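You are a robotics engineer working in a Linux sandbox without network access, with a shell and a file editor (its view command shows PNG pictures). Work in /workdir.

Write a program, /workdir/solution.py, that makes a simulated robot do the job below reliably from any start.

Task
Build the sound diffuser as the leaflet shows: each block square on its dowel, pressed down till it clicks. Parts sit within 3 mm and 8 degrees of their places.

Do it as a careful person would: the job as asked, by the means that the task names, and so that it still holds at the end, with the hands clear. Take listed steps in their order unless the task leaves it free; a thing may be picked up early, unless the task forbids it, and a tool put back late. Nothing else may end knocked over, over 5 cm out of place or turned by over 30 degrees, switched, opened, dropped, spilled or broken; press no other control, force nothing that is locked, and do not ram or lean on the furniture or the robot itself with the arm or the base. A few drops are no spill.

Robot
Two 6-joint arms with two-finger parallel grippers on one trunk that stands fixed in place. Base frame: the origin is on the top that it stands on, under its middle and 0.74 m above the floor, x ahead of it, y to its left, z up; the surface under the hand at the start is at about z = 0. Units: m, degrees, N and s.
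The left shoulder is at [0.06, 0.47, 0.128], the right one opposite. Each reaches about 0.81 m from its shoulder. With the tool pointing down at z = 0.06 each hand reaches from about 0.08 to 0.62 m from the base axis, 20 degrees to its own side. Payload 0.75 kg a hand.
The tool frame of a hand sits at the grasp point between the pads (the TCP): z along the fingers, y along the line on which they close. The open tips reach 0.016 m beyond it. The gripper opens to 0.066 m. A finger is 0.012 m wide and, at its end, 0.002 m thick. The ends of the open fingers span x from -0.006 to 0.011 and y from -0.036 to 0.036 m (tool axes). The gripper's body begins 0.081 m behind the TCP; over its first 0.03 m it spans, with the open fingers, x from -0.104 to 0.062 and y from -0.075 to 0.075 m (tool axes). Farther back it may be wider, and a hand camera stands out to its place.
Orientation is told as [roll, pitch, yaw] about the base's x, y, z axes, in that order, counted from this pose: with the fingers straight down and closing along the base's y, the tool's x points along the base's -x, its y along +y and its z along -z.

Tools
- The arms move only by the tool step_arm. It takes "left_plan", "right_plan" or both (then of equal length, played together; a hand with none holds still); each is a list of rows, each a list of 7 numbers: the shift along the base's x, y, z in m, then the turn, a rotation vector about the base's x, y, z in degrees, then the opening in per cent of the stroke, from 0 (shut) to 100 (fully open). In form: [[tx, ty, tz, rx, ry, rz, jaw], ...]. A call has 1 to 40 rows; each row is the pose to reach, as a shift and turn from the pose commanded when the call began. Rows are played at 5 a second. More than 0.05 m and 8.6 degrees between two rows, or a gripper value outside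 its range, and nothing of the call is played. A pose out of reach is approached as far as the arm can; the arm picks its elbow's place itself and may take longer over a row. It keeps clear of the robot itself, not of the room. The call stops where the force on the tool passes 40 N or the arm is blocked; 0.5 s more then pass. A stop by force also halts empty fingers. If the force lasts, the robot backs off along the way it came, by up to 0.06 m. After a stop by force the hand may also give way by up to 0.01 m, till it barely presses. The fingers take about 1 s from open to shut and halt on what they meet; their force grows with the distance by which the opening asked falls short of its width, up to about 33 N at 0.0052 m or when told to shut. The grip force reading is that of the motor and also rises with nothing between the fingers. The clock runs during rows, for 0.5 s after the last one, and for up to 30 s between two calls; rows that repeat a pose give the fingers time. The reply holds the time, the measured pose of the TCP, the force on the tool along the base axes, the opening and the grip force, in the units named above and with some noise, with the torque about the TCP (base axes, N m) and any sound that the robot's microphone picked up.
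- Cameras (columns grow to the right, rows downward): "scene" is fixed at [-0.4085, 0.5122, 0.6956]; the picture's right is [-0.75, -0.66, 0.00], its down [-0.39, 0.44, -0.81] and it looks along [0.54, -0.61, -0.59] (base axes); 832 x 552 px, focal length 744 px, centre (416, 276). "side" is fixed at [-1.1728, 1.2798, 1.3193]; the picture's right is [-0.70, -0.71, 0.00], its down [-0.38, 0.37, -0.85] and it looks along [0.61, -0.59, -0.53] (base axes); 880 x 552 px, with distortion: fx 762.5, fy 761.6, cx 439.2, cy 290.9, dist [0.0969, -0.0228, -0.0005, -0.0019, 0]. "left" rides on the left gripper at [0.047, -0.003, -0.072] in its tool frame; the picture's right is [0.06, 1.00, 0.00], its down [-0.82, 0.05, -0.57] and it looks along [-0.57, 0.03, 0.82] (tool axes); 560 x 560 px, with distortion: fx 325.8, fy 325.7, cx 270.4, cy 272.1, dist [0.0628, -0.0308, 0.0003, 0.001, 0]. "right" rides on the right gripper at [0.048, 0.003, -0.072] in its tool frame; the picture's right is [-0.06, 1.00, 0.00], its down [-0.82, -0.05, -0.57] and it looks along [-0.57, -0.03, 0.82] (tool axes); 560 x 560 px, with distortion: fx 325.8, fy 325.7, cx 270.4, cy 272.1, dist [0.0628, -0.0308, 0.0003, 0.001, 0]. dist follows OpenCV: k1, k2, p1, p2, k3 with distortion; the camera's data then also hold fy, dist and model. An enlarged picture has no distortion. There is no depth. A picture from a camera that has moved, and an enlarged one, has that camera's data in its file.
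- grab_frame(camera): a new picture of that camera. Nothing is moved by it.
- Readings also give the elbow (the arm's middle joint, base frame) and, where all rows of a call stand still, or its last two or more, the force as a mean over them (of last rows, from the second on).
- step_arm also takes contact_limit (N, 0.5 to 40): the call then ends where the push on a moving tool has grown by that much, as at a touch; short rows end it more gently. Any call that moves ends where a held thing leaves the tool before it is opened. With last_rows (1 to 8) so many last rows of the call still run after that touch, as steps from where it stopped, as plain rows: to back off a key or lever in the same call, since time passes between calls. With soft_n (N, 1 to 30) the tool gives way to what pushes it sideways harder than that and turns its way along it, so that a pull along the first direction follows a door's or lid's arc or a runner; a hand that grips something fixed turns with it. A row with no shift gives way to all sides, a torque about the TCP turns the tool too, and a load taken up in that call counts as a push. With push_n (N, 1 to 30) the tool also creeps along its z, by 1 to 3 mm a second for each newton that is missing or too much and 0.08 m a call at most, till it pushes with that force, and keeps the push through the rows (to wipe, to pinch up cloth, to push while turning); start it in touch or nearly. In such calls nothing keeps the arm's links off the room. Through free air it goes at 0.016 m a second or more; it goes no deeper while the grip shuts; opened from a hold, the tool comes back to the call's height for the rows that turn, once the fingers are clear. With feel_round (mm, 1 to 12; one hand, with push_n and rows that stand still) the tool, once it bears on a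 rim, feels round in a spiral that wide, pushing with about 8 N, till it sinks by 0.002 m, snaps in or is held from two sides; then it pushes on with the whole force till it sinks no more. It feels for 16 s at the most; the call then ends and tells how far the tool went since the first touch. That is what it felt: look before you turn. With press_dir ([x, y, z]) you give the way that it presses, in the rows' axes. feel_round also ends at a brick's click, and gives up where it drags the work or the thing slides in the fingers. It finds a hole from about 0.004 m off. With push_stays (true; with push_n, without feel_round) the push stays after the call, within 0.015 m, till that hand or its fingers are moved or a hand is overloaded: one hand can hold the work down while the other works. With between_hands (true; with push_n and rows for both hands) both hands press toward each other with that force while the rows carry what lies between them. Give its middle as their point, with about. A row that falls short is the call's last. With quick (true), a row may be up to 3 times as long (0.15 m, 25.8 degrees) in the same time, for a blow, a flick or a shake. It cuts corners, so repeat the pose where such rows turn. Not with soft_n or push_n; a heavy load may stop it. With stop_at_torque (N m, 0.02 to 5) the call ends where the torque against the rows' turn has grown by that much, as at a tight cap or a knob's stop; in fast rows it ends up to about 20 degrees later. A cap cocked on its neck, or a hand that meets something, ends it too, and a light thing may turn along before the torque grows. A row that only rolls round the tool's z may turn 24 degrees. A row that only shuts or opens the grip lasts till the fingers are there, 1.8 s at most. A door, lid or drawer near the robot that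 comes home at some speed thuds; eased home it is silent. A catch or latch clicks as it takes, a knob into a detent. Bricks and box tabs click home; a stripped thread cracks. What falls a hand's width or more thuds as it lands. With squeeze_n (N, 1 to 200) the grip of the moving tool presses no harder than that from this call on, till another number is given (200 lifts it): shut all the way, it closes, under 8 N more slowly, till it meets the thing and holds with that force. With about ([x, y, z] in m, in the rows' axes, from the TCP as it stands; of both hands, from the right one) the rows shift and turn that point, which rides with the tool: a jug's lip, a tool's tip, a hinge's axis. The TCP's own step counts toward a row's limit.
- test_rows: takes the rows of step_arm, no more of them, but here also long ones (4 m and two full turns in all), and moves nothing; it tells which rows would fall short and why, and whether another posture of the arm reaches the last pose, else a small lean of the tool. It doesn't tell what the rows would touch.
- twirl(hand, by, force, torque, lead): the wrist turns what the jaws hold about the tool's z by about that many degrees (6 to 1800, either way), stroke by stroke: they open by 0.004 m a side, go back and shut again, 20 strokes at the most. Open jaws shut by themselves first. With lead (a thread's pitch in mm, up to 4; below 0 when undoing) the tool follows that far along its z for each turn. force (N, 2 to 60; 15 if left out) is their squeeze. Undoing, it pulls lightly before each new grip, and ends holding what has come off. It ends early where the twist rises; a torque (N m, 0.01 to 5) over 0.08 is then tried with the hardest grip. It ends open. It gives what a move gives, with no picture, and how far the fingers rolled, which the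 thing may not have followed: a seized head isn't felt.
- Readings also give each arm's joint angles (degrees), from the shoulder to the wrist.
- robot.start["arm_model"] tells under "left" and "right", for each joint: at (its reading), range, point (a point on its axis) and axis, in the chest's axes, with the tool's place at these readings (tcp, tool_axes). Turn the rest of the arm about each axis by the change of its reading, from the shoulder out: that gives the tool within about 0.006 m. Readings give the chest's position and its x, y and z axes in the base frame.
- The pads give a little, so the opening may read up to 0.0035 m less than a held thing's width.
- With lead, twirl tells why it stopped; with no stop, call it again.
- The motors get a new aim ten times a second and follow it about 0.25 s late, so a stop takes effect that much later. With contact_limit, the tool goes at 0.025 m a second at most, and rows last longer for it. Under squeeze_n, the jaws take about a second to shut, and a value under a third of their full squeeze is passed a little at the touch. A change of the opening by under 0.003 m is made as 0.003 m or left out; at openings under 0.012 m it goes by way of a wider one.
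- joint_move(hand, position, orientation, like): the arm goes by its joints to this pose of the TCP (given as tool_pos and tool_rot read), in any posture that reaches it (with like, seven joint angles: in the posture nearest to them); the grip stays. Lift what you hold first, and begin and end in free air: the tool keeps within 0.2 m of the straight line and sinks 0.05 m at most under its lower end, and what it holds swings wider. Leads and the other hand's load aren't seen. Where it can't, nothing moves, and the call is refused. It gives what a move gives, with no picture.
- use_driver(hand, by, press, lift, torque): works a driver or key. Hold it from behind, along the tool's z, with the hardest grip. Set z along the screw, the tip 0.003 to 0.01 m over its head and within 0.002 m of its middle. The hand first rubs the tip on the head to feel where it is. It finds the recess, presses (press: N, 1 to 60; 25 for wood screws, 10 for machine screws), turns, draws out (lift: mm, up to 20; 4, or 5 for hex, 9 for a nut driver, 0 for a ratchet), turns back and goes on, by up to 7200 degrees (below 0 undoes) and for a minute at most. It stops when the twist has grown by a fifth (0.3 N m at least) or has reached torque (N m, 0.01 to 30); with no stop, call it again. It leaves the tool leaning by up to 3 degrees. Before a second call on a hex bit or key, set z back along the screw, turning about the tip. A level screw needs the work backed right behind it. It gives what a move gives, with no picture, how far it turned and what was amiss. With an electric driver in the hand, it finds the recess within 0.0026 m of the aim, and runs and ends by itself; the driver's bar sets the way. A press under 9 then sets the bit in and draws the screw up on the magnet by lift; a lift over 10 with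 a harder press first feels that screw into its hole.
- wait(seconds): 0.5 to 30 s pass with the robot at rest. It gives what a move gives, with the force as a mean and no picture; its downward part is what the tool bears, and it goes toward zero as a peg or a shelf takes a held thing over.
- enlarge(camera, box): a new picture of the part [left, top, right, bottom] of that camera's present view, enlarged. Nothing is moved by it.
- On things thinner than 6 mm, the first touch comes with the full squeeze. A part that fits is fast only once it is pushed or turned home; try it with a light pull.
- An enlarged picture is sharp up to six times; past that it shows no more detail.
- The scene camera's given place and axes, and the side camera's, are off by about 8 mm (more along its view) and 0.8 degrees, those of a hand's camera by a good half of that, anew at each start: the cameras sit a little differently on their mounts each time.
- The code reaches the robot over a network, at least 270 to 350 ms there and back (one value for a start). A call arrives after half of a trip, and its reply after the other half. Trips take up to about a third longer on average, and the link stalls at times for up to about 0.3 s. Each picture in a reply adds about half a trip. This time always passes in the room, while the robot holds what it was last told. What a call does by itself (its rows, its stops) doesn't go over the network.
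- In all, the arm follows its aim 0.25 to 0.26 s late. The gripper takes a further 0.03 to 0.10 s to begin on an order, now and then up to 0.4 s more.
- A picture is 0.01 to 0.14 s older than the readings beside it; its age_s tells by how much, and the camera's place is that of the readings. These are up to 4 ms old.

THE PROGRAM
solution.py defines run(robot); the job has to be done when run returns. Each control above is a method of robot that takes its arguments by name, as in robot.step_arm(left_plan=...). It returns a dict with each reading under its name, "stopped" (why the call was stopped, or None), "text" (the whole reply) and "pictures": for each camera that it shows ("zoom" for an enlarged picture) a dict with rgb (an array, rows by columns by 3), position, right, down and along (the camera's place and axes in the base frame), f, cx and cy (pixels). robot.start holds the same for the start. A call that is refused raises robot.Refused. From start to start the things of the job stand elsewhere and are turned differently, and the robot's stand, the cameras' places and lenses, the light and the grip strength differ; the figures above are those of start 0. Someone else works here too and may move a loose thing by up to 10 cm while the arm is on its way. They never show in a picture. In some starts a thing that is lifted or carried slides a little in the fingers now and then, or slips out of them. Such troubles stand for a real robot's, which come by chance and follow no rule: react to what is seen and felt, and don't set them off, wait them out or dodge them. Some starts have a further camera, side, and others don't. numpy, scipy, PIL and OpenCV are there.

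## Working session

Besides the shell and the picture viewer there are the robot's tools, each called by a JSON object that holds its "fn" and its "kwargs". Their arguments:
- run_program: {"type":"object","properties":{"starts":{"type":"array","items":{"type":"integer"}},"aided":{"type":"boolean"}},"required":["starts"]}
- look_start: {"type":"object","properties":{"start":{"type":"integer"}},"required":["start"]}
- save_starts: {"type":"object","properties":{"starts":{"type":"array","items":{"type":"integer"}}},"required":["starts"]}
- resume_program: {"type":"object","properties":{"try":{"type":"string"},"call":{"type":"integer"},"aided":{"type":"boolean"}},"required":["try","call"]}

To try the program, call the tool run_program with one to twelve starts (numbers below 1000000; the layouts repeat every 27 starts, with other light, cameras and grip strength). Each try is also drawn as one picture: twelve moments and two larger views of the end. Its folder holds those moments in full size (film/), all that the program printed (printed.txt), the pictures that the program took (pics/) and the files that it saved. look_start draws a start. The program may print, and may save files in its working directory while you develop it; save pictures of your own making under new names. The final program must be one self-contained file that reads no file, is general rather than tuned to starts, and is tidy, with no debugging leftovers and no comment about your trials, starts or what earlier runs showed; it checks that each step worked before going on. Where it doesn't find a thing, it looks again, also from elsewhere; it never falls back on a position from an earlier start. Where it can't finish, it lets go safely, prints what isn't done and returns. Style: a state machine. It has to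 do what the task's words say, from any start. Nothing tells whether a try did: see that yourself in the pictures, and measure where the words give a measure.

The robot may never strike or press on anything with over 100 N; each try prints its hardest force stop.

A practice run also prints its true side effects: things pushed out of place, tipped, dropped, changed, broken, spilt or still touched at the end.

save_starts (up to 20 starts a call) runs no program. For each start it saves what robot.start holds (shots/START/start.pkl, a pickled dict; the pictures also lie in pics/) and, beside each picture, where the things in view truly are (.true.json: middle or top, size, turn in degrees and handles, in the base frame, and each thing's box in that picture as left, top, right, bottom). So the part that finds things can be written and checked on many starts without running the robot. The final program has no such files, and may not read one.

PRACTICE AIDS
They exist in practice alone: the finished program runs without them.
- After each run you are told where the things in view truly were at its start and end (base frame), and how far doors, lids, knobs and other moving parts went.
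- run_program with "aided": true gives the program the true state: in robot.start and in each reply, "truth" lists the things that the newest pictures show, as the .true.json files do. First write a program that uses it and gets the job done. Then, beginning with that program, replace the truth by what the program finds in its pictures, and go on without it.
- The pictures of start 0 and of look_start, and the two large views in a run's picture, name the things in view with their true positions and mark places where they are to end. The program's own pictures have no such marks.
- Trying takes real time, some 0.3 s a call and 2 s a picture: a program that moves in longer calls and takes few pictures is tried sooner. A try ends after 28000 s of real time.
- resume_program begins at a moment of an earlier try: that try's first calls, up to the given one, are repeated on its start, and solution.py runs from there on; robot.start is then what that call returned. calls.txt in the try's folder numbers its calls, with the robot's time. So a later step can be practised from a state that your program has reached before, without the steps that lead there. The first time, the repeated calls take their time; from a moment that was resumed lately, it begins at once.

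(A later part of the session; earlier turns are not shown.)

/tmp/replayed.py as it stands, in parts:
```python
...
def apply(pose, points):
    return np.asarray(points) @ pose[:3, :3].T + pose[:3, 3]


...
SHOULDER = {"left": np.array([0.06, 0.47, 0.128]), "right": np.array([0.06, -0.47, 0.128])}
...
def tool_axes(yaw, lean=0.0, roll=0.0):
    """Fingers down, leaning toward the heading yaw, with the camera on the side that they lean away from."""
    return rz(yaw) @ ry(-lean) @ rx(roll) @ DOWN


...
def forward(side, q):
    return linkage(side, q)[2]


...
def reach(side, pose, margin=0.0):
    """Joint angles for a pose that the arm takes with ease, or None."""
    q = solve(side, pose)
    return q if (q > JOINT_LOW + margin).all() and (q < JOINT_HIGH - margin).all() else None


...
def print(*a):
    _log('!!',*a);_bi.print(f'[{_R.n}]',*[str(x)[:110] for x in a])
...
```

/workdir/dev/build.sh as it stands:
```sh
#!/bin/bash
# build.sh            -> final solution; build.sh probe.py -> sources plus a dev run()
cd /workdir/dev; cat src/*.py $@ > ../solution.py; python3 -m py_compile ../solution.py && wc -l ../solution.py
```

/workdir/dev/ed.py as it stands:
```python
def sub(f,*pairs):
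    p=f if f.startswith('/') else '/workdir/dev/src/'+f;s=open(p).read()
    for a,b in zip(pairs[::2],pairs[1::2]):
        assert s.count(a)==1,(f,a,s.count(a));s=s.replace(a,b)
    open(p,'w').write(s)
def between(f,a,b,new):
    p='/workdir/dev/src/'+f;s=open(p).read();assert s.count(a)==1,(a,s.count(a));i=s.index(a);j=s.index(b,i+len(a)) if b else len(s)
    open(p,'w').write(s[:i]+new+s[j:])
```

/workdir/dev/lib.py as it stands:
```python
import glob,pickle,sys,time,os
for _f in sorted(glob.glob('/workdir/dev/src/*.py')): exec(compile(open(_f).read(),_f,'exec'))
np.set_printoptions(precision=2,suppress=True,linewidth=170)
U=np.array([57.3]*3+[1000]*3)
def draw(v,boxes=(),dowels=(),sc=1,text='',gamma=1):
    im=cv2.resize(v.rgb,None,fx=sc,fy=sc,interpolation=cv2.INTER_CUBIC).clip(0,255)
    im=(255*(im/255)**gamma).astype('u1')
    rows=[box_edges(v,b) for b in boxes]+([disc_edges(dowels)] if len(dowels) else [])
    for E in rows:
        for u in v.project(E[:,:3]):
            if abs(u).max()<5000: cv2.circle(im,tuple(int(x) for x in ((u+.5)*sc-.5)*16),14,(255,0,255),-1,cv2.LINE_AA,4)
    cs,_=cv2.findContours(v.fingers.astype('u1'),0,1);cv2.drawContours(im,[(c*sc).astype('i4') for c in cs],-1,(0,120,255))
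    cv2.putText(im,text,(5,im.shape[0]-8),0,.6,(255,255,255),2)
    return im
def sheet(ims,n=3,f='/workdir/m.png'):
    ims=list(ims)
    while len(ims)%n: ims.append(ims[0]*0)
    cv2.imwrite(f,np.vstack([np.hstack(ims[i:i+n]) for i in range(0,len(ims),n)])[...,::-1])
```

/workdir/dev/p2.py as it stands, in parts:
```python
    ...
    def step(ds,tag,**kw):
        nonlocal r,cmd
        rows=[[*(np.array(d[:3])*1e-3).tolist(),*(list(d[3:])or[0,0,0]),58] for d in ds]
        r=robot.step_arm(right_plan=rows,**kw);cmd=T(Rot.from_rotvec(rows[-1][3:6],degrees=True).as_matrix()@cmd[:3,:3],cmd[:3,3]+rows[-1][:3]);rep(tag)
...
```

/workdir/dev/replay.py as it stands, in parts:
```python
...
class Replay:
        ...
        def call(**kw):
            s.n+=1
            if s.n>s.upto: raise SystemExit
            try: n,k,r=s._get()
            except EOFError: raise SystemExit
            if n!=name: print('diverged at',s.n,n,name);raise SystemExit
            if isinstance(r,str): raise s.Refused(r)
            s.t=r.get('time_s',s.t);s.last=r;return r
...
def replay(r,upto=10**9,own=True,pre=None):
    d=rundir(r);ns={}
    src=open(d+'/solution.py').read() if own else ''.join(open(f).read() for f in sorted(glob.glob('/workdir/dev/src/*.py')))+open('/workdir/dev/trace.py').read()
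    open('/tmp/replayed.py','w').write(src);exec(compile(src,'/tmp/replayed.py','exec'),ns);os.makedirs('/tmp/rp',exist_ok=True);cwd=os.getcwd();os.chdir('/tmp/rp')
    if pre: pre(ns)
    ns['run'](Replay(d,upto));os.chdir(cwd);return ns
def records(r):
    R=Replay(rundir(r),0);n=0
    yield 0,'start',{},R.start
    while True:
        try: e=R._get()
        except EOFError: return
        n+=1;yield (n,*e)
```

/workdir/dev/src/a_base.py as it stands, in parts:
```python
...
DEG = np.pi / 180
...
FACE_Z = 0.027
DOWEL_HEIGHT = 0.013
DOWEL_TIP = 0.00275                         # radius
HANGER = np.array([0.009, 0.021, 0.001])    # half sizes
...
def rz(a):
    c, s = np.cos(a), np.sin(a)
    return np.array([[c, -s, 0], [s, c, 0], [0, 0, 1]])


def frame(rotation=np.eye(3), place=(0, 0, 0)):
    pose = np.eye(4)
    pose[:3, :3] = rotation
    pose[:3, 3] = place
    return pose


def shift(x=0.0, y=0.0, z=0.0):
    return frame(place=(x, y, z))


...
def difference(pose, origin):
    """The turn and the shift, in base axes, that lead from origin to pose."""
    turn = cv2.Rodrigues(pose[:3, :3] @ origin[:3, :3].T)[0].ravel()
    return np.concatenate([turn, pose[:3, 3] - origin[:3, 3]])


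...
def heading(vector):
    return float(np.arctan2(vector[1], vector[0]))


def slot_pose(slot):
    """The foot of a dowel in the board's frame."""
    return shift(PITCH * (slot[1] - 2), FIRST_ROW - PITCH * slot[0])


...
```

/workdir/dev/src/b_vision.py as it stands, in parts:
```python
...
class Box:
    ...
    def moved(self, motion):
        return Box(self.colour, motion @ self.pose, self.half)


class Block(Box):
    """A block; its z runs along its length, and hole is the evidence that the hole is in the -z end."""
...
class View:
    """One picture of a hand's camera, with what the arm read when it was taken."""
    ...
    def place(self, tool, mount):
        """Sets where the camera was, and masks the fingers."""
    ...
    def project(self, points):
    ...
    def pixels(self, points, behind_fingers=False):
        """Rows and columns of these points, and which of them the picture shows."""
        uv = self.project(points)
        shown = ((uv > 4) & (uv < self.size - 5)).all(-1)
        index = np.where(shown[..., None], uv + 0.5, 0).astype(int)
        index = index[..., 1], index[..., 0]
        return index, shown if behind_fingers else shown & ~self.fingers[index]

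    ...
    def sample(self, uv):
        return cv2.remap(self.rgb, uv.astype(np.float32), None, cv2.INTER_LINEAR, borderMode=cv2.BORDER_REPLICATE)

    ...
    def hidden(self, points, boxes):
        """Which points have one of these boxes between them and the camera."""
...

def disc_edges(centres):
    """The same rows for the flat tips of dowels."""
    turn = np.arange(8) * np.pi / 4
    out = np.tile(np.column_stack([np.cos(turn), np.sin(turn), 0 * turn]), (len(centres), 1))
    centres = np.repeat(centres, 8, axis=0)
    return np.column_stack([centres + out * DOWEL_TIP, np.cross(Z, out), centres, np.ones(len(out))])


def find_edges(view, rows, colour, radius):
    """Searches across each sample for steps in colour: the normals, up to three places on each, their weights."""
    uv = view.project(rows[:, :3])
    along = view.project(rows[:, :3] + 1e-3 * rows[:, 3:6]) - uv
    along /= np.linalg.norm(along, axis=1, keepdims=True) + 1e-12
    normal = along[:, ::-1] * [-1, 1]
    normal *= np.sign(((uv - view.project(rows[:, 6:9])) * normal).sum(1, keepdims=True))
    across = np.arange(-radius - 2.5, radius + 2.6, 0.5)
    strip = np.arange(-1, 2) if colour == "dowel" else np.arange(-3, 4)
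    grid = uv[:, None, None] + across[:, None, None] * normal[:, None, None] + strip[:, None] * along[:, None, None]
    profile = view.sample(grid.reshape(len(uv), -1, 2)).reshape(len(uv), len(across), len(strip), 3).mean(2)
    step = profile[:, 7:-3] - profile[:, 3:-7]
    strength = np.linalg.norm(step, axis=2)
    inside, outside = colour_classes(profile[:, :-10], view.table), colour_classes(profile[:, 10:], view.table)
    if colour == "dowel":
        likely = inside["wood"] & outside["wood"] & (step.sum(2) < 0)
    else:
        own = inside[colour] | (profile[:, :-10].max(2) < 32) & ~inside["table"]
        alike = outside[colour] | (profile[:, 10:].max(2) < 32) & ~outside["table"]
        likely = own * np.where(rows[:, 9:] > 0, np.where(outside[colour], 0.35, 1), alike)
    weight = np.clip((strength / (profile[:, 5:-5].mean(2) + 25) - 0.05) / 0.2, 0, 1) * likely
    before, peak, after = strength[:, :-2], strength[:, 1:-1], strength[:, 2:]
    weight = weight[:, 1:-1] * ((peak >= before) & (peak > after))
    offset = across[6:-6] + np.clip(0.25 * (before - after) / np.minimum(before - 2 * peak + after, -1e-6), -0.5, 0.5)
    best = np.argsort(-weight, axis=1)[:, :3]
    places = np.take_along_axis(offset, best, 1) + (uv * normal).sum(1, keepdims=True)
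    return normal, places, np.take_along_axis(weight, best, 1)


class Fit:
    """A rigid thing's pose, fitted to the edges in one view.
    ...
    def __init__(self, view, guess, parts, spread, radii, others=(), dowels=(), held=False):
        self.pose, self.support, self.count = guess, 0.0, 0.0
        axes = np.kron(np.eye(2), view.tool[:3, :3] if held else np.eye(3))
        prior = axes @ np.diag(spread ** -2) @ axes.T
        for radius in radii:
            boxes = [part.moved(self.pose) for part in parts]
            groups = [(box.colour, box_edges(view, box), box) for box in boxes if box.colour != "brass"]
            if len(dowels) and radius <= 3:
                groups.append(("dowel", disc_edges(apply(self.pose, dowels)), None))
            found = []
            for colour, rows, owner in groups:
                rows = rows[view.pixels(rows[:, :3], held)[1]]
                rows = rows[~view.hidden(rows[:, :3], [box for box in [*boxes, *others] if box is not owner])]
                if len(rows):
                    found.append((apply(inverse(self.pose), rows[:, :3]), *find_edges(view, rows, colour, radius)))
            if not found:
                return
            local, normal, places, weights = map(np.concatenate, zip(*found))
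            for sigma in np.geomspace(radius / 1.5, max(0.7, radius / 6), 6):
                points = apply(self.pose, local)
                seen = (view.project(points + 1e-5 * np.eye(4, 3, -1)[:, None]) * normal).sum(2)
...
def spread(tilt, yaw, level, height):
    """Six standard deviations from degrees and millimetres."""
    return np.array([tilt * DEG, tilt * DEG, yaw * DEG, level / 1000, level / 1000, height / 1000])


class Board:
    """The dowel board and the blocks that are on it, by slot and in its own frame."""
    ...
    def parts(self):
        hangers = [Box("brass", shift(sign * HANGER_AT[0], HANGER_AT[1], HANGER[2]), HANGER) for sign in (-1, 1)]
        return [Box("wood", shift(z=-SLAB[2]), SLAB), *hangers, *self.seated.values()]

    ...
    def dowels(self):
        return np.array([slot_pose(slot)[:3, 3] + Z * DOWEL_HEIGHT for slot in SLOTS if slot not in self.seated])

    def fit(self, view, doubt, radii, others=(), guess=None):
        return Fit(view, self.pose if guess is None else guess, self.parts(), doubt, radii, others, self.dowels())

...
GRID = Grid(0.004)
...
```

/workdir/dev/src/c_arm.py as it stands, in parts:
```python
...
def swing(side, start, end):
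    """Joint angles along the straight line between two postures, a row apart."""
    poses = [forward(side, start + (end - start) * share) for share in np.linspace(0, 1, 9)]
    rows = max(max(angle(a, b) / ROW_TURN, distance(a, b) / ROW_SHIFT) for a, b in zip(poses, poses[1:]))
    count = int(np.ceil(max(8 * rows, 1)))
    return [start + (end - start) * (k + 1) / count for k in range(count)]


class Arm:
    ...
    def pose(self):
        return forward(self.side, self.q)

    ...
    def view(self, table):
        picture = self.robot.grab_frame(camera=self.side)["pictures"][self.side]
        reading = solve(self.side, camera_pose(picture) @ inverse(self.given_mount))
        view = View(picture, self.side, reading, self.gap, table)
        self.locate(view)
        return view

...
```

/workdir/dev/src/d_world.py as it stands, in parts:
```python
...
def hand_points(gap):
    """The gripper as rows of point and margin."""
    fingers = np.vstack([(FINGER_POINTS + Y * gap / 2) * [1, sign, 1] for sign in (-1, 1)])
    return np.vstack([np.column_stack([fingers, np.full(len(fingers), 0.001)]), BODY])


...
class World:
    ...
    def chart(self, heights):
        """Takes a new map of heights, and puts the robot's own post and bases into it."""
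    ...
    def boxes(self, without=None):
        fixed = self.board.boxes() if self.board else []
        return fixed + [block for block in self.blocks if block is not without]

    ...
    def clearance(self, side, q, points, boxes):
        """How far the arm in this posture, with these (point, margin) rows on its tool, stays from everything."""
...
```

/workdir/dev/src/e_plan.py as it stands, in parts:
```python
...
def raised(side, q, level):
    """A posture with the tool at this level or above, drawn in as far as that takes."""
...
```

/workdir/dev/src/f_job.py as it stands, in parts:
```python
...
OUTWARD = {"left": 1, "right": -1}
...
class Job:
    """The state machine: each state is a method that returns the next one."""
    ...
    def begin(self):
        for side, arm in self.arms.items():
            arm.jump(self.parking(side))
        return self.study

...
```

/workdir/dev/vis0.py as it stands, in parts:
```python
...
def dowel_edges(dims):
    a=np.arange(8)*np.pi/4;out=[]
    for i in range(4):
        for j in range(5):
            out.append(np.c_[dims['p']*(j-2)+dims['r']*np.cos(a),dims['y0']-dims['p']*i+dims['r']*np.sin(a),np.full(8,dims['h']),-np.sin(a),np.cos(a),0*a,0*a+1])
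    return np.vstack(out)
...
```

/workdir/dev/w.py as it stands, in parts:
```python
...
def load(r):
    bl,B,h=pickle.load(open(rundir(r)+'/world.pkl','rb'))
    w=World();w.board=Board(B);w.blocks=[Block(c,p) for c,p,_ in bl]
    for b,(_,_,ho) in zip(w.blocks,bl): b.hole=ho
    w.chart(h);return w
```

```bash
cd /workdir; grep -h FEEL runs/017_start1/trace.txt | head -2 | cut -c1-900; for r in 1 7 14; do echo "== $r"; grep -B2 -A2 FEEL runs/017_start$r/trace.txt | grep -v '^--' | sed -e "s/\[*'[^']*picture[^']*'//g" | cut -c1-210 | grep -v settle | head -44; done
```

```text
[97 254] FEEL False 18.2 [-2.2, -4.9, 9.3] ['the right tool went since the first touch: [0.0013, 0.0007, -0.001]']
[104 268] FEEL True 7.3 [-0.7, 1.4, -2.2] ['the right tool went since the first touch: [-0.0009, -0.002, -0.0126]', 'stopped in row 2 (right hand): it sank and bears again, or is held from two sides; the commanded pose is now the measured one']
== 1
[96 236]    foot [-0.9  1.  11.5]
[97 254] FEEL False 18.2 [-2.2, -4.9, 9.3] ['the right tool went since the first touch: [0.0013, 0.0007, -0.001]']
[97 254]    foot [ 5.  -2.1 11.3]
[98 254]  hold fits1 sup0.76 n60 [-0.3  6.8 -0.1 -0.3 -0.1 -0.8]
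[103 261]    foot [ 0.9  0.1 12.4]
[104 268]    < step_arm ['heard: snap'] stopped in row 2 (right hand): it sank and bears again, or is held from two sides; the commanded pose is now the measured one
[104 268] FEEL True 7.3 [-0.7, 1.4, -2.2] ['the right tool went since the first touch: [-0.0009, -0.002, -0.0126]', 'stopped in row 2 (right hand): it sank and bears again, or is held from two sides; the comman
[104 268]    foot [ 0.5  0.6 -0.1]
[105 268]  hold fits29 sup0.71 n57 [-0.2  4.8 -0.  -0.2 -0.1 -0.9]
[122 302]    foot [-0.6  0.3 12. ]
[123 312]    < step_arm ['heard: snap'] stopped in row 2 (left hand): it sank and bears again, or is held from two sides; the commanded pose is now the measured one
[123 312] FEEL True 9.7 [-0.1, -0.8, -0.2] ['the left tool went since the first touch: [0.0006, 0.0021, -0.0136]', 'stopped in row 2 (left hand): it sank and bears again, or is held from two sides; the commande
[123 312]    foot [-2.6 -1.8 -1.5]
[124 312]  hold fits1 sup0.71 n49 [ 0.3  3.7  0.3  0.2 -0.  -1.8]
[143 349]    foot [-1.9  1.4 12. ]
[144 367] FEEL False 18.2 [-2.5, -7.0, 9.0] ['the right tool went since the first touch: [0.0024, -0.0006, -0.001]']
[144 367]    foot [ 2.8 -4.5 11.7]
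[145 367]  hold fits1 sup0.86 n69 [-0.3  5.2  0.1 -0.2 -0.  -0.8]
[151 375]    foot [-1.   0.4 12.1]
[152 393] FEEL False 18.1 [1.1, -2.7, 5.7] ['the right tool went since the first touch: [0.0019, 0.0006, -0.001]']
[152 393]    foot [ 5.1 -5.2 11.5]
[153 393]  hold fits1 sup0.87 n69 [-0.3  5.7 -0.2 -0.3  0.  -0.8]
[158 400]    foot [ 0.7 -0.5 12.7]
[159 418] FEEL False 18.3 [2.1, -0.7, 8.9] ['the right tool went since the first touch: [0.0027, 0.0008, -0.0011]']
[159 418]    foot [ 4.8 -5.2 11.7]
[160 418]  hold fits1 sup0.96 n77 [-0.1  5.5  0.3 -0.5 -0.  -0.7]
[167 428]    foot [ 0.4 -1.5 12.6]
[168 446] FEEL False 18.0 [1.7, -0.7, 8.8] ['the right tool went since the first touch: [0.0028, 0.0004, -0.0009]']
[168 446]    foot [ 3.6 -6.1 11.8]
[169 446]  hold fits1 sup0.91 n70 [-0.3  4.6 -0.1 -0.5  0.  -0.7]
[215 532]    foot [-0.8 -0.2 11.6]
[216 539]    < step_arm [] stopped in row 2 (left hand): it sank and bears again, or is held from two sides; the commanded pose is now the measured one
[216 539] FEEL False 6.5 [-0.3, 0.8, 0.9] ['the left tool went since the first touch: [0.0005, 0.0007, -0.0103]', 'stopped in row 2 (left hand): it sank and bears again, or is held from two sides; the commanded
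[216 539]    foot [-1.9 -2.1  0.6]
[217 539]  hold fits1 sup0.84 n59 [-0.1  1.8 -0.2  0.  -0.  -0.3]
[234 568]    foot [-1.  -0.8 11.9]
[235 573]    < step_arm ['heard: snap'] stopped in row 2 (left hand): it sank and bears again, or is held from two sides; the commanded pose is now the measured one
[235 573] FEEL True 4.6 [0.8, -0.3, 1.7] ['the left tool went since the first touch: [0.0001, 0.0007, -0.0124]', 'stopped in row 2 (left hand): it sank and bears again, or is held from two sides; the commanded 
[235 573]    foot [-2.2 -2.3 -0.9]
[236 573]  hold fits29 sup0.76 n52 [ 0.4  2.7 -0.2  0.  -0.  -0.9]
[273 649]    foot [-0.9 -0.1 11. ]
[274 656]    < step_arm [] stopped in row 2 (right hand): it sank and bears again, or is held from two sides; the commanded pose is now the measured one
[274 656] FEEL False 7.4 [-0.8, 4.0, 4.2] ['the right tool went since the first touch: [0.0008, -0.0005, -0.0105]', 'stopped in row 2 (right hand): it sank and bears again, or is held from two sides; the comman
[274 656]    foot [ 0.6 -1.6  0.6]
== 7
[79 182]    foot [-0.2 -0.2 11.8]
[80 186]    < step_arm [] stopped in row 2 (right hand): it sank and bears again, or is held from two sides; the commanded pose is now the measured one
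[80 186] FEEL False 3.9 [-1.2, -1.9, 4.2] ['the right tool went since the first touch: [0.0006, -0.0004, -0.0118]', 'stopped in row 2 (right hand): it sank and bears again, or is held from two sides; the comman
[80 186]    foot [-2.7  1.2  0.2]
[81 186]  hold fits1 sup0.83 n62 [ 0.1  4.5 -0.2  0.  -0.  -1.2]
[99 216]    foot [-0.6  0.6 12.6]
[100 226]    < step_arm [] stopped in row 2 (right hand): it sank and bears again, or is held from two sides; the commanded pose is now the measured one
[100 226] FEEL False 10.5 [-2.2, -3.8, -2.2] ['the right tool went since the first touch: [-0.0007, 0.0027, -0.0058]', 'stopped in row 2 (right hand): it sank and bears again, or is held from two sides; the com
[100 226]    foot [-5.1  0.   5.4]
[101 226]  hold fits29 sup0.81 n58 [ 0.2 16.6  0.5 -0.7 -0.1 -2.5]
[129 279]    foot [-0.1  0.9 14.6]
[130 287]    < step_arm ['heard: snap'] stopped in row 2 (right hand): it sank and bears again, or is held from two sides; the commanded pose is now the measured one
[130 287] FEEL True 8.1 [0.5, -0.2, 2.1] ['the right tool went since the first touch: [-0.0018, -0.0026, -0.0126]', 'stopped in row 2 (right hand): it sank and bears again, or is held from two sides; the comman
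[130 287]    foot [-1.1  1.2 -0.3]
[131 287]  hold fits29 sup0.61 n45 [-0.6  2.6 -0.2 -0.   0.  -0.8]
[150 320]    foot [ 1.3  1.8 11.9]
[151 330]    < step_arm [] stopped in row 2 (left hand): it sank and bears again, or is held from two sides; the commanded pose is now the measured one
[151 330] FEEL False 9.4 [0.6, -0.2, -0.2] ['the left tool went since the first touch: [0.0005, 0.0014, -0.0076]', 'stopped in row 2 (left hand): it sank and bears again, or is held from two sides; the commande
[151 330]    foot [0.1 3.4 4.1]
[152 330]  hold fits29 sup0.84 n65 [-0.5  8.7  0.3 -0.1 -0.1 -1.6]
[186 396]    foot [-0.3 -1.2 12.3]
[187 401]    < step_arm [] stopped in row 2 (right hand): it sank and bears again, or is held from two sides; the commanded pose is now the measured one
[187 401] FEEL False 4.9 [-2.7, -3.5, 0.2] ['the right tool went since the first touch: [0.0005, 0.0004, -0.0103]', 'stopped in row 2 (right hand): it sank and bears again, or is held from two sides; the comman
[187 401]    foot [-3.9  1.1  0.9]
[188 401]  hold fits29 sup0.69 n51 [-0.2  5.3  0.5  0.2 -0.  -2.1]
[226 489]    foot [-0.4 -0.2 11.6]
[227 493]    < step_arm ['heard: snap'] stopped in row 2 (right hand): it sank and bears again, or is held from two sides; the commanded pose is now the measured one
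[227 493] FEEL True 3.6 [-0.5, -0.8, 0.7] ['the right tool went since the first touch: [0.0003, 0.0001, -0.0122]', 'stopped in row 2 (right hand): it sank and bears again, or is held from two sides; the command
[227 493]    foot [-3.1  0.9 -1. ]
[228 493]  hold fits1 sup0.88 n78 [-0.8  3.1  0.4  0.2 -0.1 -1.4]
[264 562]    foot [-0.6  0.1 11.8]
[265 570]    < step_arm ['heard: snap'] stopped in row 2 (right hand): it sank and bears again, or is held from two sides; the commanded pose is now the measured one
[265 570] FEEL True 7.9 [1.1, -0.6, 5.1] ['the right tool went since the first touch: [-0.0002, 0.0, -0.0106]', 'stopped in row 2 (right hand): it sank and bears again, or is held from two sides; the commanded 
[265 570]    foot [-1.9  1.2  0.2]
[266 570]  hold fits1 sup0.91 n81 [ 0.1  1.7  0.3 -0.   0.  -0.1]
[305 644]    foot [-0.5 -0.1 12. ]
[306 658]    < step_arm ['heard: snap'] stopped in row 2 (left hand): it sank and bears again, or is held from two sides; the commanded pose is now the measured one
[306 658] FEEL True 14.2 [0.0, 0.4, 3.1] ['the left tool went since the first touch: [-0.003, 0.0017, -0.0126]', 'stopped in row 2 (left hand): it sank and bears again, or is held from two sides; the commanded 
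[306 658]    foot [ 1.  -1.3 -0.3]
[307 658]  hold fits1 sup0.81 n54 [-0.8  2.8  0.8 -0.1  0.3 -0.7]
== 14
[78 206]    foot [-1.2 -0.7 11.3]
[79 212]    < step_arm ['heard: snap'] stopped in row 2 (right hand): it sank and bears again, or is held from two sides; the commanded pose is now the measured one
[79 212] FEEL True 6.0 [0.0, 0.2, 0.1] ['the right tool went since the first touch: [-0.0005, -0.0009, -0.0115]', 'stopped in row 2 (right hand): it sank and bears again, or is held from two sides; the commande
[79 212]    foot [-1.   0.6 -0.2]
[80 212]  hold fits1 sup0.73 n49 [ 0.2  3.4 -0.1 -0.1 -0.1 -0.5]
[96 243]    foot [ 0.3  1.  12.5]
[97 261] FEEL False 17.8 [3.3, 0.9, 4.8] ['the right tool went since the first touch: [-0.0007, 0.0019, -0.001]']
[97 261]    foot [ 1.4  6.  11.4]
[98 261]  hold fits1 sup0.73 n49 [-0.7  4.4  0.3 -0.3  0.1 -0.7]
[105 271]    foot [-0.3 -0.1 11.5]
[106 289] FEEL False 18.2 [1.0, 1.2, 6.4] ['the right tool went since the first touch: [-0.0034, 0.0031, -0.0009]']
[106 289]    foot [-0.8  8.1 11.3]
[107 289]  hold fits1 sup0.95 n63 [-0.4  4.6  0.2 -0.3 -0.  -0.3]
```

```bash
cd /workdir; for r in 1 7 14; do grep -A3 'FEEL False [0-9]\.\|FEEL False 10' runs/017_start$r/trace.txt | grep -A1 hold | grep foot; done; echo; sed -n '/^\[23[6-9]/,/^\[29[12]/p' runs/017_start1/trace.txt | cut -c1-170; grep -A4 '^\[1[01][0-9].*!!' runs/017_start14/trace.txt | cut -c1-150; grep ' board fits' runs/017_start14/trace.txt | cut -c1-100 | head -12
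```

```text
[217 539]    foot [-1.3 -2.1  0.8]
[275 656]    foot [ 0.3 -1.   0.9]
[81 186]    foot [-1.1  1.2  1.3]
[101 226]    foot [-0.2  0.1  8.3]
[152 330]    foot [-0.   0.6  5.7]
[188 401]    foot [-1.3  1.   2.7]

[236 573]  hold fits29 sup0.76 n52 [ 0.4  2.7 -0.2  0.  -0.  -0.9]
[240 579] MOVE yellow [500 -76  18] z[-1.    0.05 -0.  ] yaw177 h1.7 right lean56 d19 0.3 2.66 None [456. -56.  25.] cpu28
[243 594]  seen fits2 sup1.00 n51 [-0.  -0.3  0.4 -2.  -1.6  1.5] 1.7
[245 598]    settle 0 1.2
[248 602]  hold fits1 sup0.99 n79 [-0.3 -0.5 -0.1  0.4  1.4 -0.1]
[250 609]  hold fits1 sup0.94 n75 [ 0.4 -0.2  0.  -0.  -0.1  0.1]
[255 618] MOVE yellow [456 -55  25] z[0. 0. 1.] yaw90 h1.7 right lean18 d26 0.06 0.12 (0, 3) [198.   75.3  52.4] cpu28
[257 621]  seen fits2 sup1.00 n52 [ 0.1 -0.2  0.   0.7  1.4  0.8] 5.1
[259 626]    settle 0 0.53
[262 629]  hold fits1 sup0.93 n89 [-0.4  0.3  0.1  0.9  1.4 -1. ]
[264 635]  hold fits1 sup0.93 n89 [ 0.1 -0.   0.1  0.1 -0.  -0. ]
[264 635]  board fits1 sup0.72 n55 [0.2 0.2 0.1 0.4 1.2 0.1]
[264 635]    foot [ 0.1  2.3 41.1]
[267 640]    settle 2 0.74
[268 642]    foot [-0.5 -0.  21.2]
[270 644]  hold fits1 sup0.98 n95 [ 0.2  0.1  0.   0.  -0.1 -0. ]
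[270 644]  board fits1 sup0.61 n41 [-0.  -0.2 -0.   0.  -0.3  0.4]
[272 647]    settle 2 1.69
[273 649]    foot [-0.9 -0.1 11. ]
[274 656]    < step_arm [] stopped in row 2 (right hand): it sank and bears again, or is held from two sides; the commanded pose is now the measured one
[274 656] FEEL False 7.4 [-0.8, 4.0, 4.2] ['the right tool went since the first touch: [0.0008, -0.0005, -0.0105]', 'stopped in row 2 (right hand): it sank and bears agai
[274 656]    foot [ 0.6 -1.6  0.6]
[275 656]  hold fits1 sup0.95 n92 [ 0.7  1.3 -0.2 -0.1  0.  -0.3]
[275 656]    foot [ 0.3 -1.   0.9]
[276 659]    < step_arm ['heard: snap'] None
[276 659]    push 40 True [0.3, -1.8, 21.9] [ 1.4 -0.  -0.3]
[280 666] MOVE yellow [ 99 263  17] z[-0.89  0.46  0.  ] yaw152 h0.9 left lean56 d19 0.5 2.6 None [172. 224.  25.] cpu30
[283 681]  seen fits2 sup0.96 n55 [-0.1  0.1  0.8  3.1 -0.8  1.4] 3.3
[284 683] MOVE yellow [102 262  19] z[-0.89  0.45  0.  ] yaw153 h3.3 left lean56 d19 0.37 2.6 None [168. 224.  25.] cpu32
[286 689]  seen fits2 sup1.00 n46 [-0.4 -0.7 -0.2 -0.   0.9  0.7] 2.0
[291 697]    settle 3 5.92
[111 294] !! insert: the board isn't where it was
[115 303]  hold fits1 sup0.95 n62 [ 0.  -0.7  0.5 -0.1 -0.   0.1]
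[120 312] MOVE cream [ 97 270  16] z[ 0. -0.  1.] yaw69 h0.9 left lean18 d13 0.28 0.27 (2, 0) [237.7  18.2  42.9] cpu19
[123 324]  seen fits2 sup0.98 n43 [-0.4 -0.2  0.9  2.1 -4.5 -0.6] 3.0
[125 329]    settle 0 0.61
[75 201]  board fits1 sup0.80 n49 [-0.2 -0.   0.1  0.9  0.1  0.8]
[77 203]  board fits1 sup0.72 n44 [ 0.   0.1  0.   0.1  0.1 -0.1]
[93 239]  board fits1 sup0.57 n30 [ 0.5  0.   0.  -0.3 -0.2  0.3]
[95 241]  board fits1 sup0.70 n43 [-0.1  0.1  0.   0.   0.2 -0.3]
[102 266]  board fits1 sup0.60 n33 [-0.   0.1 -0.   0.   0.2  0.1]
[111 294]  board fits2 sup0.50 n26 [0. 0. 0. 0. 0. 0.]
[130 337]  board fits2 sup0.42 n18 [0. 0. 0. 0. 0. 0.]
[149 377]  board fits2 sup0.45 n19 [0. 0. 0. 0. 0. 0.]
[167 412]  board fits2 sup0.49 n19 [0. 0. 0. 0. 0. 0.]
[185 447]  board fits1 sup0.56 n24 [-0.3 -0.2  0.   0.1 -0.3 -0.8]
[187 450]  board fits2 sup0.47 n20 [0. 0. 0. 0. 0. 0.]
[205 490]  board fits2 sup0.44 n19 [0. 0. 0. 0. 0. 0.]
```

```bash
cd /workdir/dev; cat > fv.py <<'EOF'
"""fv.py run call[,call..] : replays up to each call and draws the last fits on that view"""
from lib import *
from replay import replay
r=sys.argv[1];calls=[int(c) for c in sys.argv[2].split(',')];ims=[];sc=float(sys.argv[3]) if len(sys.argv)>3 else 1.4
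got={}
def pre(ns):
    f0=ns['_fitted']
    def f(fit,res,b,view,guess,parts,*a,**k):
        f0(fit,res,b,view,guess,parts,*a,**k);n=ns['_R'].n
        if n in calls:
            key=len(parts)>1;d=got.setdefault(n,{})
            if key not in d or fit.support>d[key][0].support: d[key]=(fit,view,parts,k.get('dowels',a[3] if len(a)>3 else ()))
    ns['_fitted']=f
replay(r,max(calls),pre=pre)
for n,d in got.items():
    v=list(d.values())[0][1]
    ims.append(draw(v,[p.moved(f.pose) for f,_,ps,_ in d.values() for p in ps],np.vstack([apply(f.pose,dw) for f,_,_,dw in d.values() if len(dw)]+[np.zeros((0,3))]),sc,f'{n} '+' '.join(f'{f.support:.2f}/{f.count}' for f,*_ in d.values()),.8))
sheet(ims,min(len(ims),2 if sc>1 else 3))
EOF
python3 fv.py 017_start14 94,111
```

```text
[111] insert: the board isn't where it was
seated 1 cpu 16
```

View /workdir/m.png

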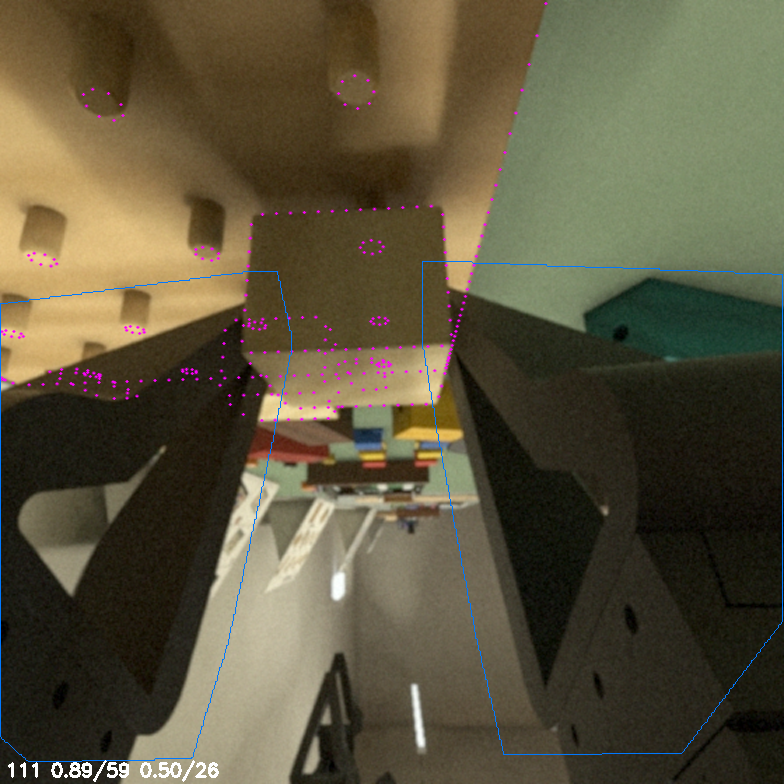

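```bash
cd /workdir/dev; cat > bv.py <<'EOF'
"""board views (with a held block) of a run, cached: (call, view, board guess, seated, others, held block)"""
from lib import *
from replay import replay
def board_views(r):
    f=f'/tmp/bv_{r}.pkl'
    if not os.path.exists(f):
        out=[]
        def pre(ns):
            o=ns['Job'].check_board
            def cb(j,v,others):
                B=j.world.board;g=B.pose;ok=o(j,v,others)
                out.append((ns['_R'].n,(dict(rgb=v.rgb.astype('u1'),f=v.focal[0],fy=v.focal[1],cx=v.centre[0]+.5,cy=v.centre[1]+.5,dist=v.dist),v.side,v.reading,v.gap,v.table,v.tool,np.linalg.inv(v.tool)@v.pose),g,B.pose,{s:(b.colour,b.pose) for s,b in B.seated.items()},[(b.colour,b.pose) for b in others],j.move and (j.move.block.colour,j.move.block.pose,j.move.end.slot)))
                return ok
            ns['Job'].check_board=cb
        replay(r,pre=pre);pickle.dump(out,open(f,'wb'))
    for n,(p,s,rd,g,t,tool,m),guess,res,seated,others,held in pickle.load(open(f,'rb')):
        v=View(p,s,rd,g,t);v.place(tool,m);B=Board(res);B.seated={s:Block(*b) for s,b in seated.items()}
        yield n,v,guess,B,[Block(*b) for b in others],held
EOF
cat > t9.py <<'EOF'
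from bv import *
ims=[]
for r in ('017_start1','017_start7','017_start14'):
    L=list(board_views(r))
    for n,v,g,B,oth,h in L[::len(L)//6][:6]:
        D=apply(B.pose,B.dowels());D=D[v.pixels(D)[1]&v.pixels(D-Z*.013)[1]&~v.hidden(D,oth+B.boxes()[3:])]
        D=D[np.argsort(np.linalg.norm(D-v.pose[:3,3],axis=1))][:2]
        for d in D:
            u=v.project(d-Z*.006);s=.034/np.linalg.norm(d-v.pose[:3,3])*v.focal[0]/180
            g=np.stack(np.meshgrid(np.arange(180)-90,np.arange(180)-90),-1)*s+u
            im=v.sample(g);im=(im/im.max()*255).astype('u1');t=np.arange(12)*np.pi/6;ring=np.c_[np.cos(t),np.sin(t),0*t]
            for P in (d+ring*.00275,d+ring*.004-Z*.013):
                for p in (v.project(P)-u)/s+90: cv2.circle(im,(int(p[0]+.5),int(p[1]+.5)),1,(0,0,255),-1)
            ims.append(im)
sheet(ims,9)
EOF
python3 t9.py | tail -1
```

```text
seated 1 cpu 119
```

View /workdir/m.png

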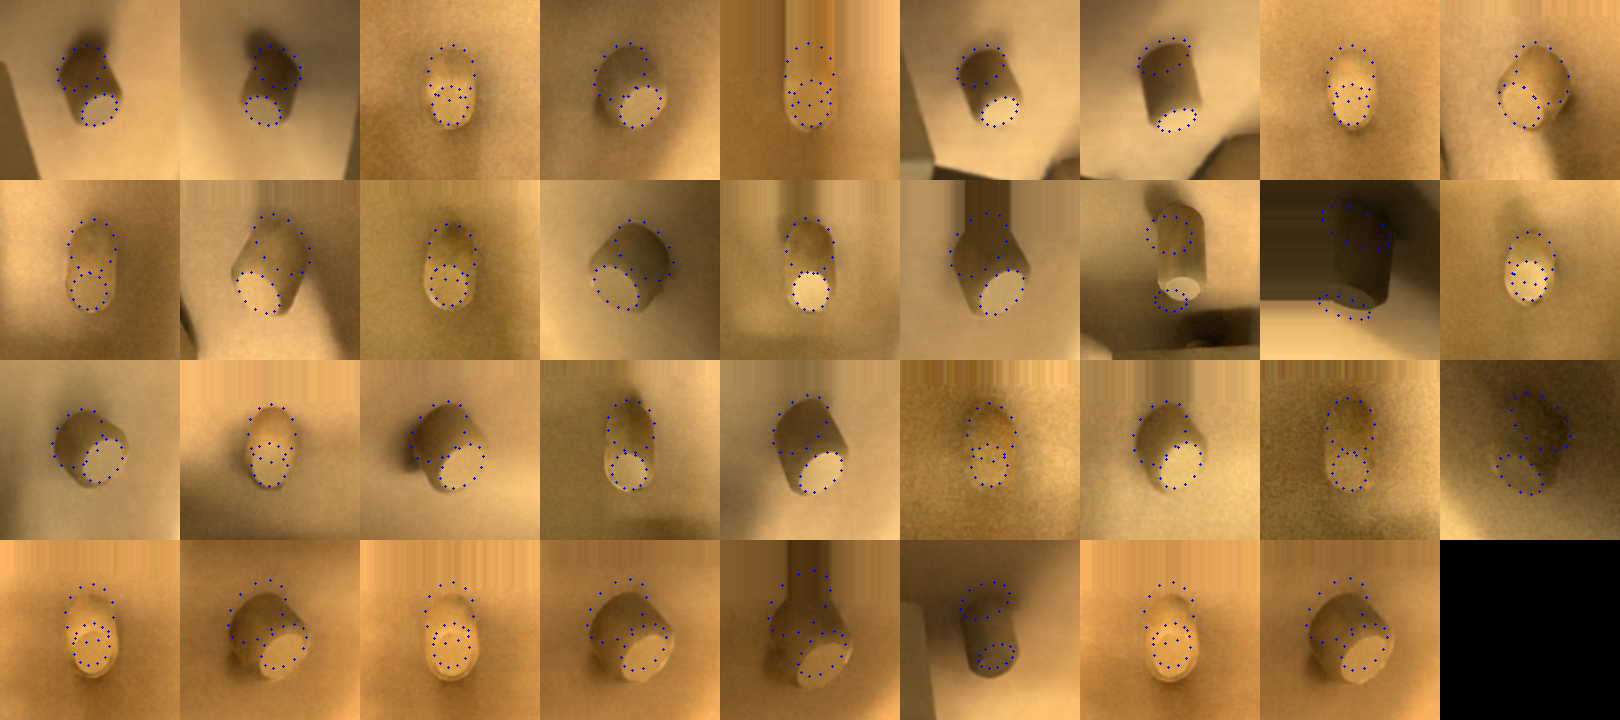

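```bash
cd /workdir/dev; python3 - <<'EOF'
from ed import *
sub('a_base.py','DOWEL_TIP = 0.00275                         # radius','DOWEL_RADIUS, DOWEL_TIP = 0.004, 0.00275    # of the shank and of the chamfered tip')
between('b_vision.py','def disc_edges','def find_edges','''def dowel_edges(view, tips):
    """The same rows for dowels: round their flat tips, and along their outlines."""
    ahead = (tips - view.pose[:3, 3]) * [1, 1, 0]
    ahead /= np.linalg.norm(ahead, axis=1, keepdims=True)
    chamfer = DOWEL_RADIUS - DOWEL_TIP

    def rows(turn, radius, depth, upright=False):
        out, middle = ahead @ rz(turn * DEG).T, tips - Z * depth
        return np.column_stack([middle + out * radius, np.cross(Z, out) * (not upright) + Z * upright, middle, np.ones(len(tips))])

    tip = [rows(turn, DOWEL_TIP, 0) for turn in range(0, 360, 45)]
    outline = ([rows(turn, DOWEL_RADIUS, depth, True) for turn in (-92, 92) for depth in (0.004, 0.009)]
               + [rows(turn, DOWEL_RADIUS, DOWEL_HEIGHT) for turn in (135, 180, 225)]
               + [rows(turn, DOWEL_RADIUS, chamfer) for turn in (-55, 55)])
    return [("tip", np.vstack(tip), None), ("dowel", np.vstack(outline), None)]


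''')
sub('b_vision.py','''np.arange(-1, 2) if colour == "dowel" else np.arange(-3, 4)''','''np.arange(-3, 4) if colour in view.masks else np.arange(-1, 2)''',
'''    if colour == "dowel":
        likely = inside["wood"] & outside["wood"] & (step.sum(2) < 0)
    else:
        own = inside[colour] | (profile[:, :-10].max(2) < 32) & ~inside["table"]
        alike = outside[colour] | (profile[:, 10:].max(2) < 32) & ~outside["table"]
        likely = own * np.where(rows[:, 9:] > 0, np.where(outside[colour], 0.35, 1), alike)
    weight = np.clip((strength / (profile[:, 5:-5].mean(2) + 25) - 0.05) / 0.2, 0, 1) * likely
''','''    contrast = strength / (profile[:, 5:-5].mean(2) + 25)
    if colour in view.masks:
        own = inside[colour] | (profile[:, :-10].max(2) < 32) & ~inside["table"]
        alike = outside[colour] | (profile[:, 10:].max(2) < 32) & ~outside["table"]
        weight = np.clip((contrast - 0.05) / 0.2, 0, 1) * own * np.where(rows[:, 9:] > 0, np.where(outside[colour], 0.35, 1), alike)
    else:
        wood = inside["wood"] | inside["brown"]
        weight = np.clip((contrast - 0.04) / 0.15, 0, 1) * wood * np.where(step.sum(2) < 0, *((1, 0) if colour == "tip" else (0.5, 0.8)))
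''','''            if len(dowels) and radius <= 3:
                groups.append(("dowel", disc_edges(apply(self.pose, dowels)), None))
            found = []
            for colour, rows, owner in groups:
                rows = rows[view.pixels(rows[:, :3], held)[1]]
''','''            groups += dowel_edges(view, apply(self.pose, dowels)) if len(dowels) else []
            found = []
            for colour, rows, owner in groups:
                rows = rows[view.pixels(rows[:, :3], held)[1]]
                if owner is None:
                    size = DOWEL_RADIUS * view.focal[0] / np.linalg.norm(rows[:, :3] - view.pose[:3, 3], axis=1)
                    rows = rows[size > (radius if colour == "tip" else max(radius, 6))]
''')
sub('/workdir/dev/lib.py','([disc_edges(dowels)] if len(dowels) else [])','([g[1] for g in dowel_edges(v,dowels)] if len(dowels) else [])')
EOF
cat > t10.py <<'EOF'
from bv import *
rng=np.random.default_rng(0)
for r in ('017_start1','017_start7','017_start14'):
    for n,v,g,B,oth,h in list(board_views(r))[::2]:
        g=frame(rz(heading(g[:3,0])),(*g[:2,3],FACE_Z));t=time.time()
        fits=[Fit(v,shift(dx,dy)@g,B.parts(),spread(.3,.5,2,1),(8,4,2),oth,B.dowels()) for dx,dy in [(0,0)]+[(.003*np.cos(a),.003*np.sin(a)) for a in np.arange(6)*np.pi/3]]
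        best=max(fits,key=lambda f:f.count);S=slot_pose(h[2])
        d=np.array([difference(f.pose@S,best.pose@S)[3:5]*1e3 for f in fits])
        far=max(Fit(v,shift(dx,dy)@g,B.parts(),spread(.3,.5,2,1),(8,4,2),oth,B.dowels()).support for dx,dy in ((.015,0),(0,.02),(-.02,-.015),(.01,-.03)))
        print(r[4:],n,h[0],'sup %.2f n%d first %.2f far %.2f'%(best.support,best.count,fits[0].support,far),'agree',(np.linalg.norm(d,axis=1)<.3).sum(),'vs old',difference(best.pose@S,B.pose@S)[3:]*1e3,round(time.time()-t,1))
EOF
python3 t10.py
```

```text
start1 91 cream sup 0.70 n46 first 0.70 far 0.10 agree 5 vs old [-0.01 -0.03 -0.03] 0.2
start1 102 cream sup 0.68 n50 first 0.66 far 0.12 agree 6 vs old [-0.   -0.08 -0.08] 0.2
start1 121 cream sup 0.73 n59 first 0.69 far 0.18 agree 5 vs old [0.07 0.04 0.16] 0.2
start1 140 cream sup 0.73 n61 first 0.73 far 0.21 agree 5 vs old [ 0.02 -0.02 -0.03] 0.3
start1 157 cream sup 0.88 n43 first 0.88 far 0.28 agree 4 vs old [-0.   -0.01 -0.01] 0.3
start1 191 cream sup 0.63 n91 first 0.61 far 0.24 agree 4 vs old [-0.11  0.31  0.5 ] 0.3
start1 211 cream sup 0.64 n98 first 0.63 far 0.26 agree 4 vs old [ 0.13 -0.15 -0.09] 0.3
start1 231 cream sup 0.65 n83 first 0.65 far 0.31 agree 5 vs old [ 0.05 -0.33  0.01] 0.4
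start1 264 yellow sup 0.79 n77 first 0.79 far 0.29 agree 6 vs old [ 0.2   0.03 -0.  ] 0.4
start1 331 yellow sup 0.75 n109 first 0.73 far 0.24 agree 7 vs old [ 0.03  0.07 -0.02] 0.4
start7 75 cream sup 0.65 n52 first 0.62 far 0.17 agree 6 vs old [0.   0.04 0.01] 0.2
start7 96 cream sup 0.70 n97 first 0.70 far 0.20 agree 5 vs old [-0.01 -0.02 -0.01] 0.2
start7 105 cream sup 0.59 n73 first 0.28 far 0.25 agree 2 vs old [-3.37 -2.64  0.17] 0.3
start7 128 cream sup 0.75 n127 first 0.75 far 0.17 agree 6 vs old [0.01 0.01 0.03] 0.3
start7 147 cream sup 0.59 n66 first 0.59 far 0.29 agree 3 vs old [ 0.25  0.26 -0.79] 0.3
start7 183 cream sup 0.61 n77 first 0.60 far 0.18 agree 4 vs old [-0.02  0.03 -0.06] 0.3
start7 223 yellow sup 0.60 n61 first 0.60 far 0.22 agree 5 vs old [-0.03  0.1  -0.09] 0.4
start7 262 yellow sup 0.69 n109 first 0.67 far 0.49 agree 7 vs old [-0.05  0.   -0.  ] 0.5
start7 302 yellow sup 0.80 n166 first 0.79 far 0.20 agree 7 vs old [0.02 0.04 0.06] 0.5
start14 75 cream sup 0.75 n85 first 0.73 far 0.25 agree 3 vs old [0.01 0.1  0.04] 0.2
start14 93 cream sup 0.67 n60 first 0.62 far 0.32 agree 4 vs old [-0.03 -0.05 -0.07] 0.3
start14 102 cream sup 0.62 n57 first 0.62 far 0.33 agree 4 vs old [-0.04 -0.16 -0.03] 0.3
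start14 130 cream sup 0.68 n54 first 0.68 far 0.20 agree 3 vs old [ 0.34 -1.21  0.21] 0.2
start14 167 cream sup 0.71 n54 first 0.71 far 0.21 agree 3 vs old [ 0.09 -1.2   0.5 ] 0.2
start14 187 cream sup 0.69 n53 first 0.69 far 0.23 agree 3 vs old [ 0.02 -0.85  1.09] 0.2
start14 223 cream sup 0.70 n58 first 0.70 far 0.22 agree 2 vs old [ 0.07 -0.82  1.01] 0.2
start14 260 cream sup 0.70 n54 first 0.70 far 0.20 agree 4 vs old [ 0.14 -0.82  0.98] 0.2
start14 297 cream sup 0.67 n53 first 0.67 far 0.27 agree 5 vs old [ 0.47 -0.89  0.94] 0.2
```

```bash
cd /workdir/dev; cat > t9.py <<'EOF'
from replay import *
from lib import *
for n,name,kw,r in records('017_start1'):
    if 286<=n<=292 and name=='step_arm': print(n,r['left_tool_pos'],r['left_tool_rot'],r['left_wrist_force'],r['left_joint angles'],np.array(kw['left_plan'][-1])*[1e3,1e3,1e3,1,1,1,1],[l for l in r['text'].split('\n') if not l.startswith(('left_','right_','chest','time'))])
    if n==286: cv2.imwrite('/workdir/m.png',r['pictures']['left']['rgb'][...,::-1])
EOF
python3 t9.py
```

```text
287 [0.0957, 0.2828, 0.0571] [-2.8, 32.5, 154.5] [-0.7, -1.0, -0.8] [113.4, -22.0, 0.0, 154.6, -40.0, 56.8, -65.9] [ 33.01 -15.32 -30.    -1.04  -0.79   0.26  81.82] ["left joints allow a turn about the tool's z of: [110.0, -240.0]"]
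288 [0.0966, 0.2835, 0.0361] [-2.7, 32.9, 154.9] [-0.2, -0.2, 1.8] [113.7, -17.1, 0.0, 156.8, -43.8, 51.9, -59.4] [  2.48  -0.13 -36.4   -0.38  -0.71   0.44  81.82] ["left hand out of reach, approached as far as the arm can: row 3 (row 3: the arm would meet the robot's body; short by 0.007 m and 0.0 degrees)", "left joints allow a turn about the tool's z of: [10.0, 0.0]"]
289 [0.0974, 0.2846, 0.0351] [-2.8, 32.9, 154.6] [0.1, -1.1, 0.6] [113.7, -17.1, 0.0, 157.1, -44.0, 51.6, -59.2] [ 0.   -0.   -0.    0.    0.    0.   81.82] ["left hand out of reach, approached as far as the arm can: row 1 (row 1: the arm would meet the robot's body; short by 0.003 m and 0.0 degrees)", "left joints allow a turn about the tool's z of: [10.0, 0.0]"]
290 [0.0974, 0.2848, 0.035] [-2.9, 32.9, 154.6] [-1.2, -0.5, 0.3] [113.7, -17.1, 0.0, 157.2, -44.0, 51.6, -59.2] [ 0.    0.    0.    0.    0.    0.   81.82] ["left hand out of reach, approached as far as the arm can: row 1 (row 1: the arm would meet the robot's body; short by 0.007 m and 1.0 degrees)", "left joints allow a turn about the tool's z of: [10.0, 0.0]"]
291 [0.0974, 0.2849, 0.0349] [-2.9, 32.9, 154.6] [-0.2, -0.4, 1.6] [113.8, -17.1, 0.0, 157.2, -44.0, 51.6, -59.2] [ 0.    0.    0.    0.    0.    0.   81.82] ["left hand out of reach, approached as far as the arm can: row 1 (row 1: the arm would meet the robot's body; short by 0.007 m and 1.0 degrees)", "left joints allow a turn about the tool's z of: [10.0, 0.0]"]
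292 [0.0975, 0.2851, 0.0348] [-2.9, 32.9, 154.5] [0.1, -1.5, 1.1] [113.8, -17.1, 0.0, 157.2, -44.1, 51.6, -59.2] [ 0.    0.    0.    0.    0.    0.   81.82] ["left joints allow a turn about the tool's z of: [10.0, 0.0]"]
```

```bash
cd /workdir/dev; cat > e5.py <<'EOF'


def run(robot):
    import pickle
    j=Job(robot);j.begin();w=j.world;w.chart(np.zeros(GRID.shape));rng=np.random.default_rng(int(abs(robot.start['left_tool_pos'][0])*1e4));out=[]
    while len(out)<450:
        side=('left','right')[len(out)%2];arm=j.arms[side]
        p=np.array([rng.uniform(0,.3),rng.uniform(-.12,.45)*OUTWARD[side],rng.uniform(.012,.13)])
        pose=frame(tool_axes(rng.uniform(0,6.28),rng.uniform(-55,55)*DEG),p);q=reach(side,pose)
        if q is None or reach(side,shift(z=.04)@pose) is None: continue
        c=w.clearance(side,q,hand_points(.054),[])
        if c<0 or min(np.hypot(*p[:2]),np.linalg.norm(p[:2]-SHOULDER[side][:2])-.1)>.17: continue
        top=raised(side,q,.22)
        path=swing(side,arm.q,top);path=path[::max(len(path)//12,1)][:-1]+[top];path+=swing(side,top,q)
        path=path[:40]
        rows=[[*s[3:].tolist(),*(s[:3]/DEG).tolist(),82] for s in (difference(forward(side,x),arm.command) for x in path)]
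        try: r=robot.test_rows(**{side+'_plan':rows})
        except robot.Refused as e: out.append((side,path,'refused '+str(e)));continue
        out.append((side,path,r['text']))
    pickle.dump(out,open('probe.pkl','wb'))
EOF
./build.sh e5.py
```

```text
1516 ../solution.py
```

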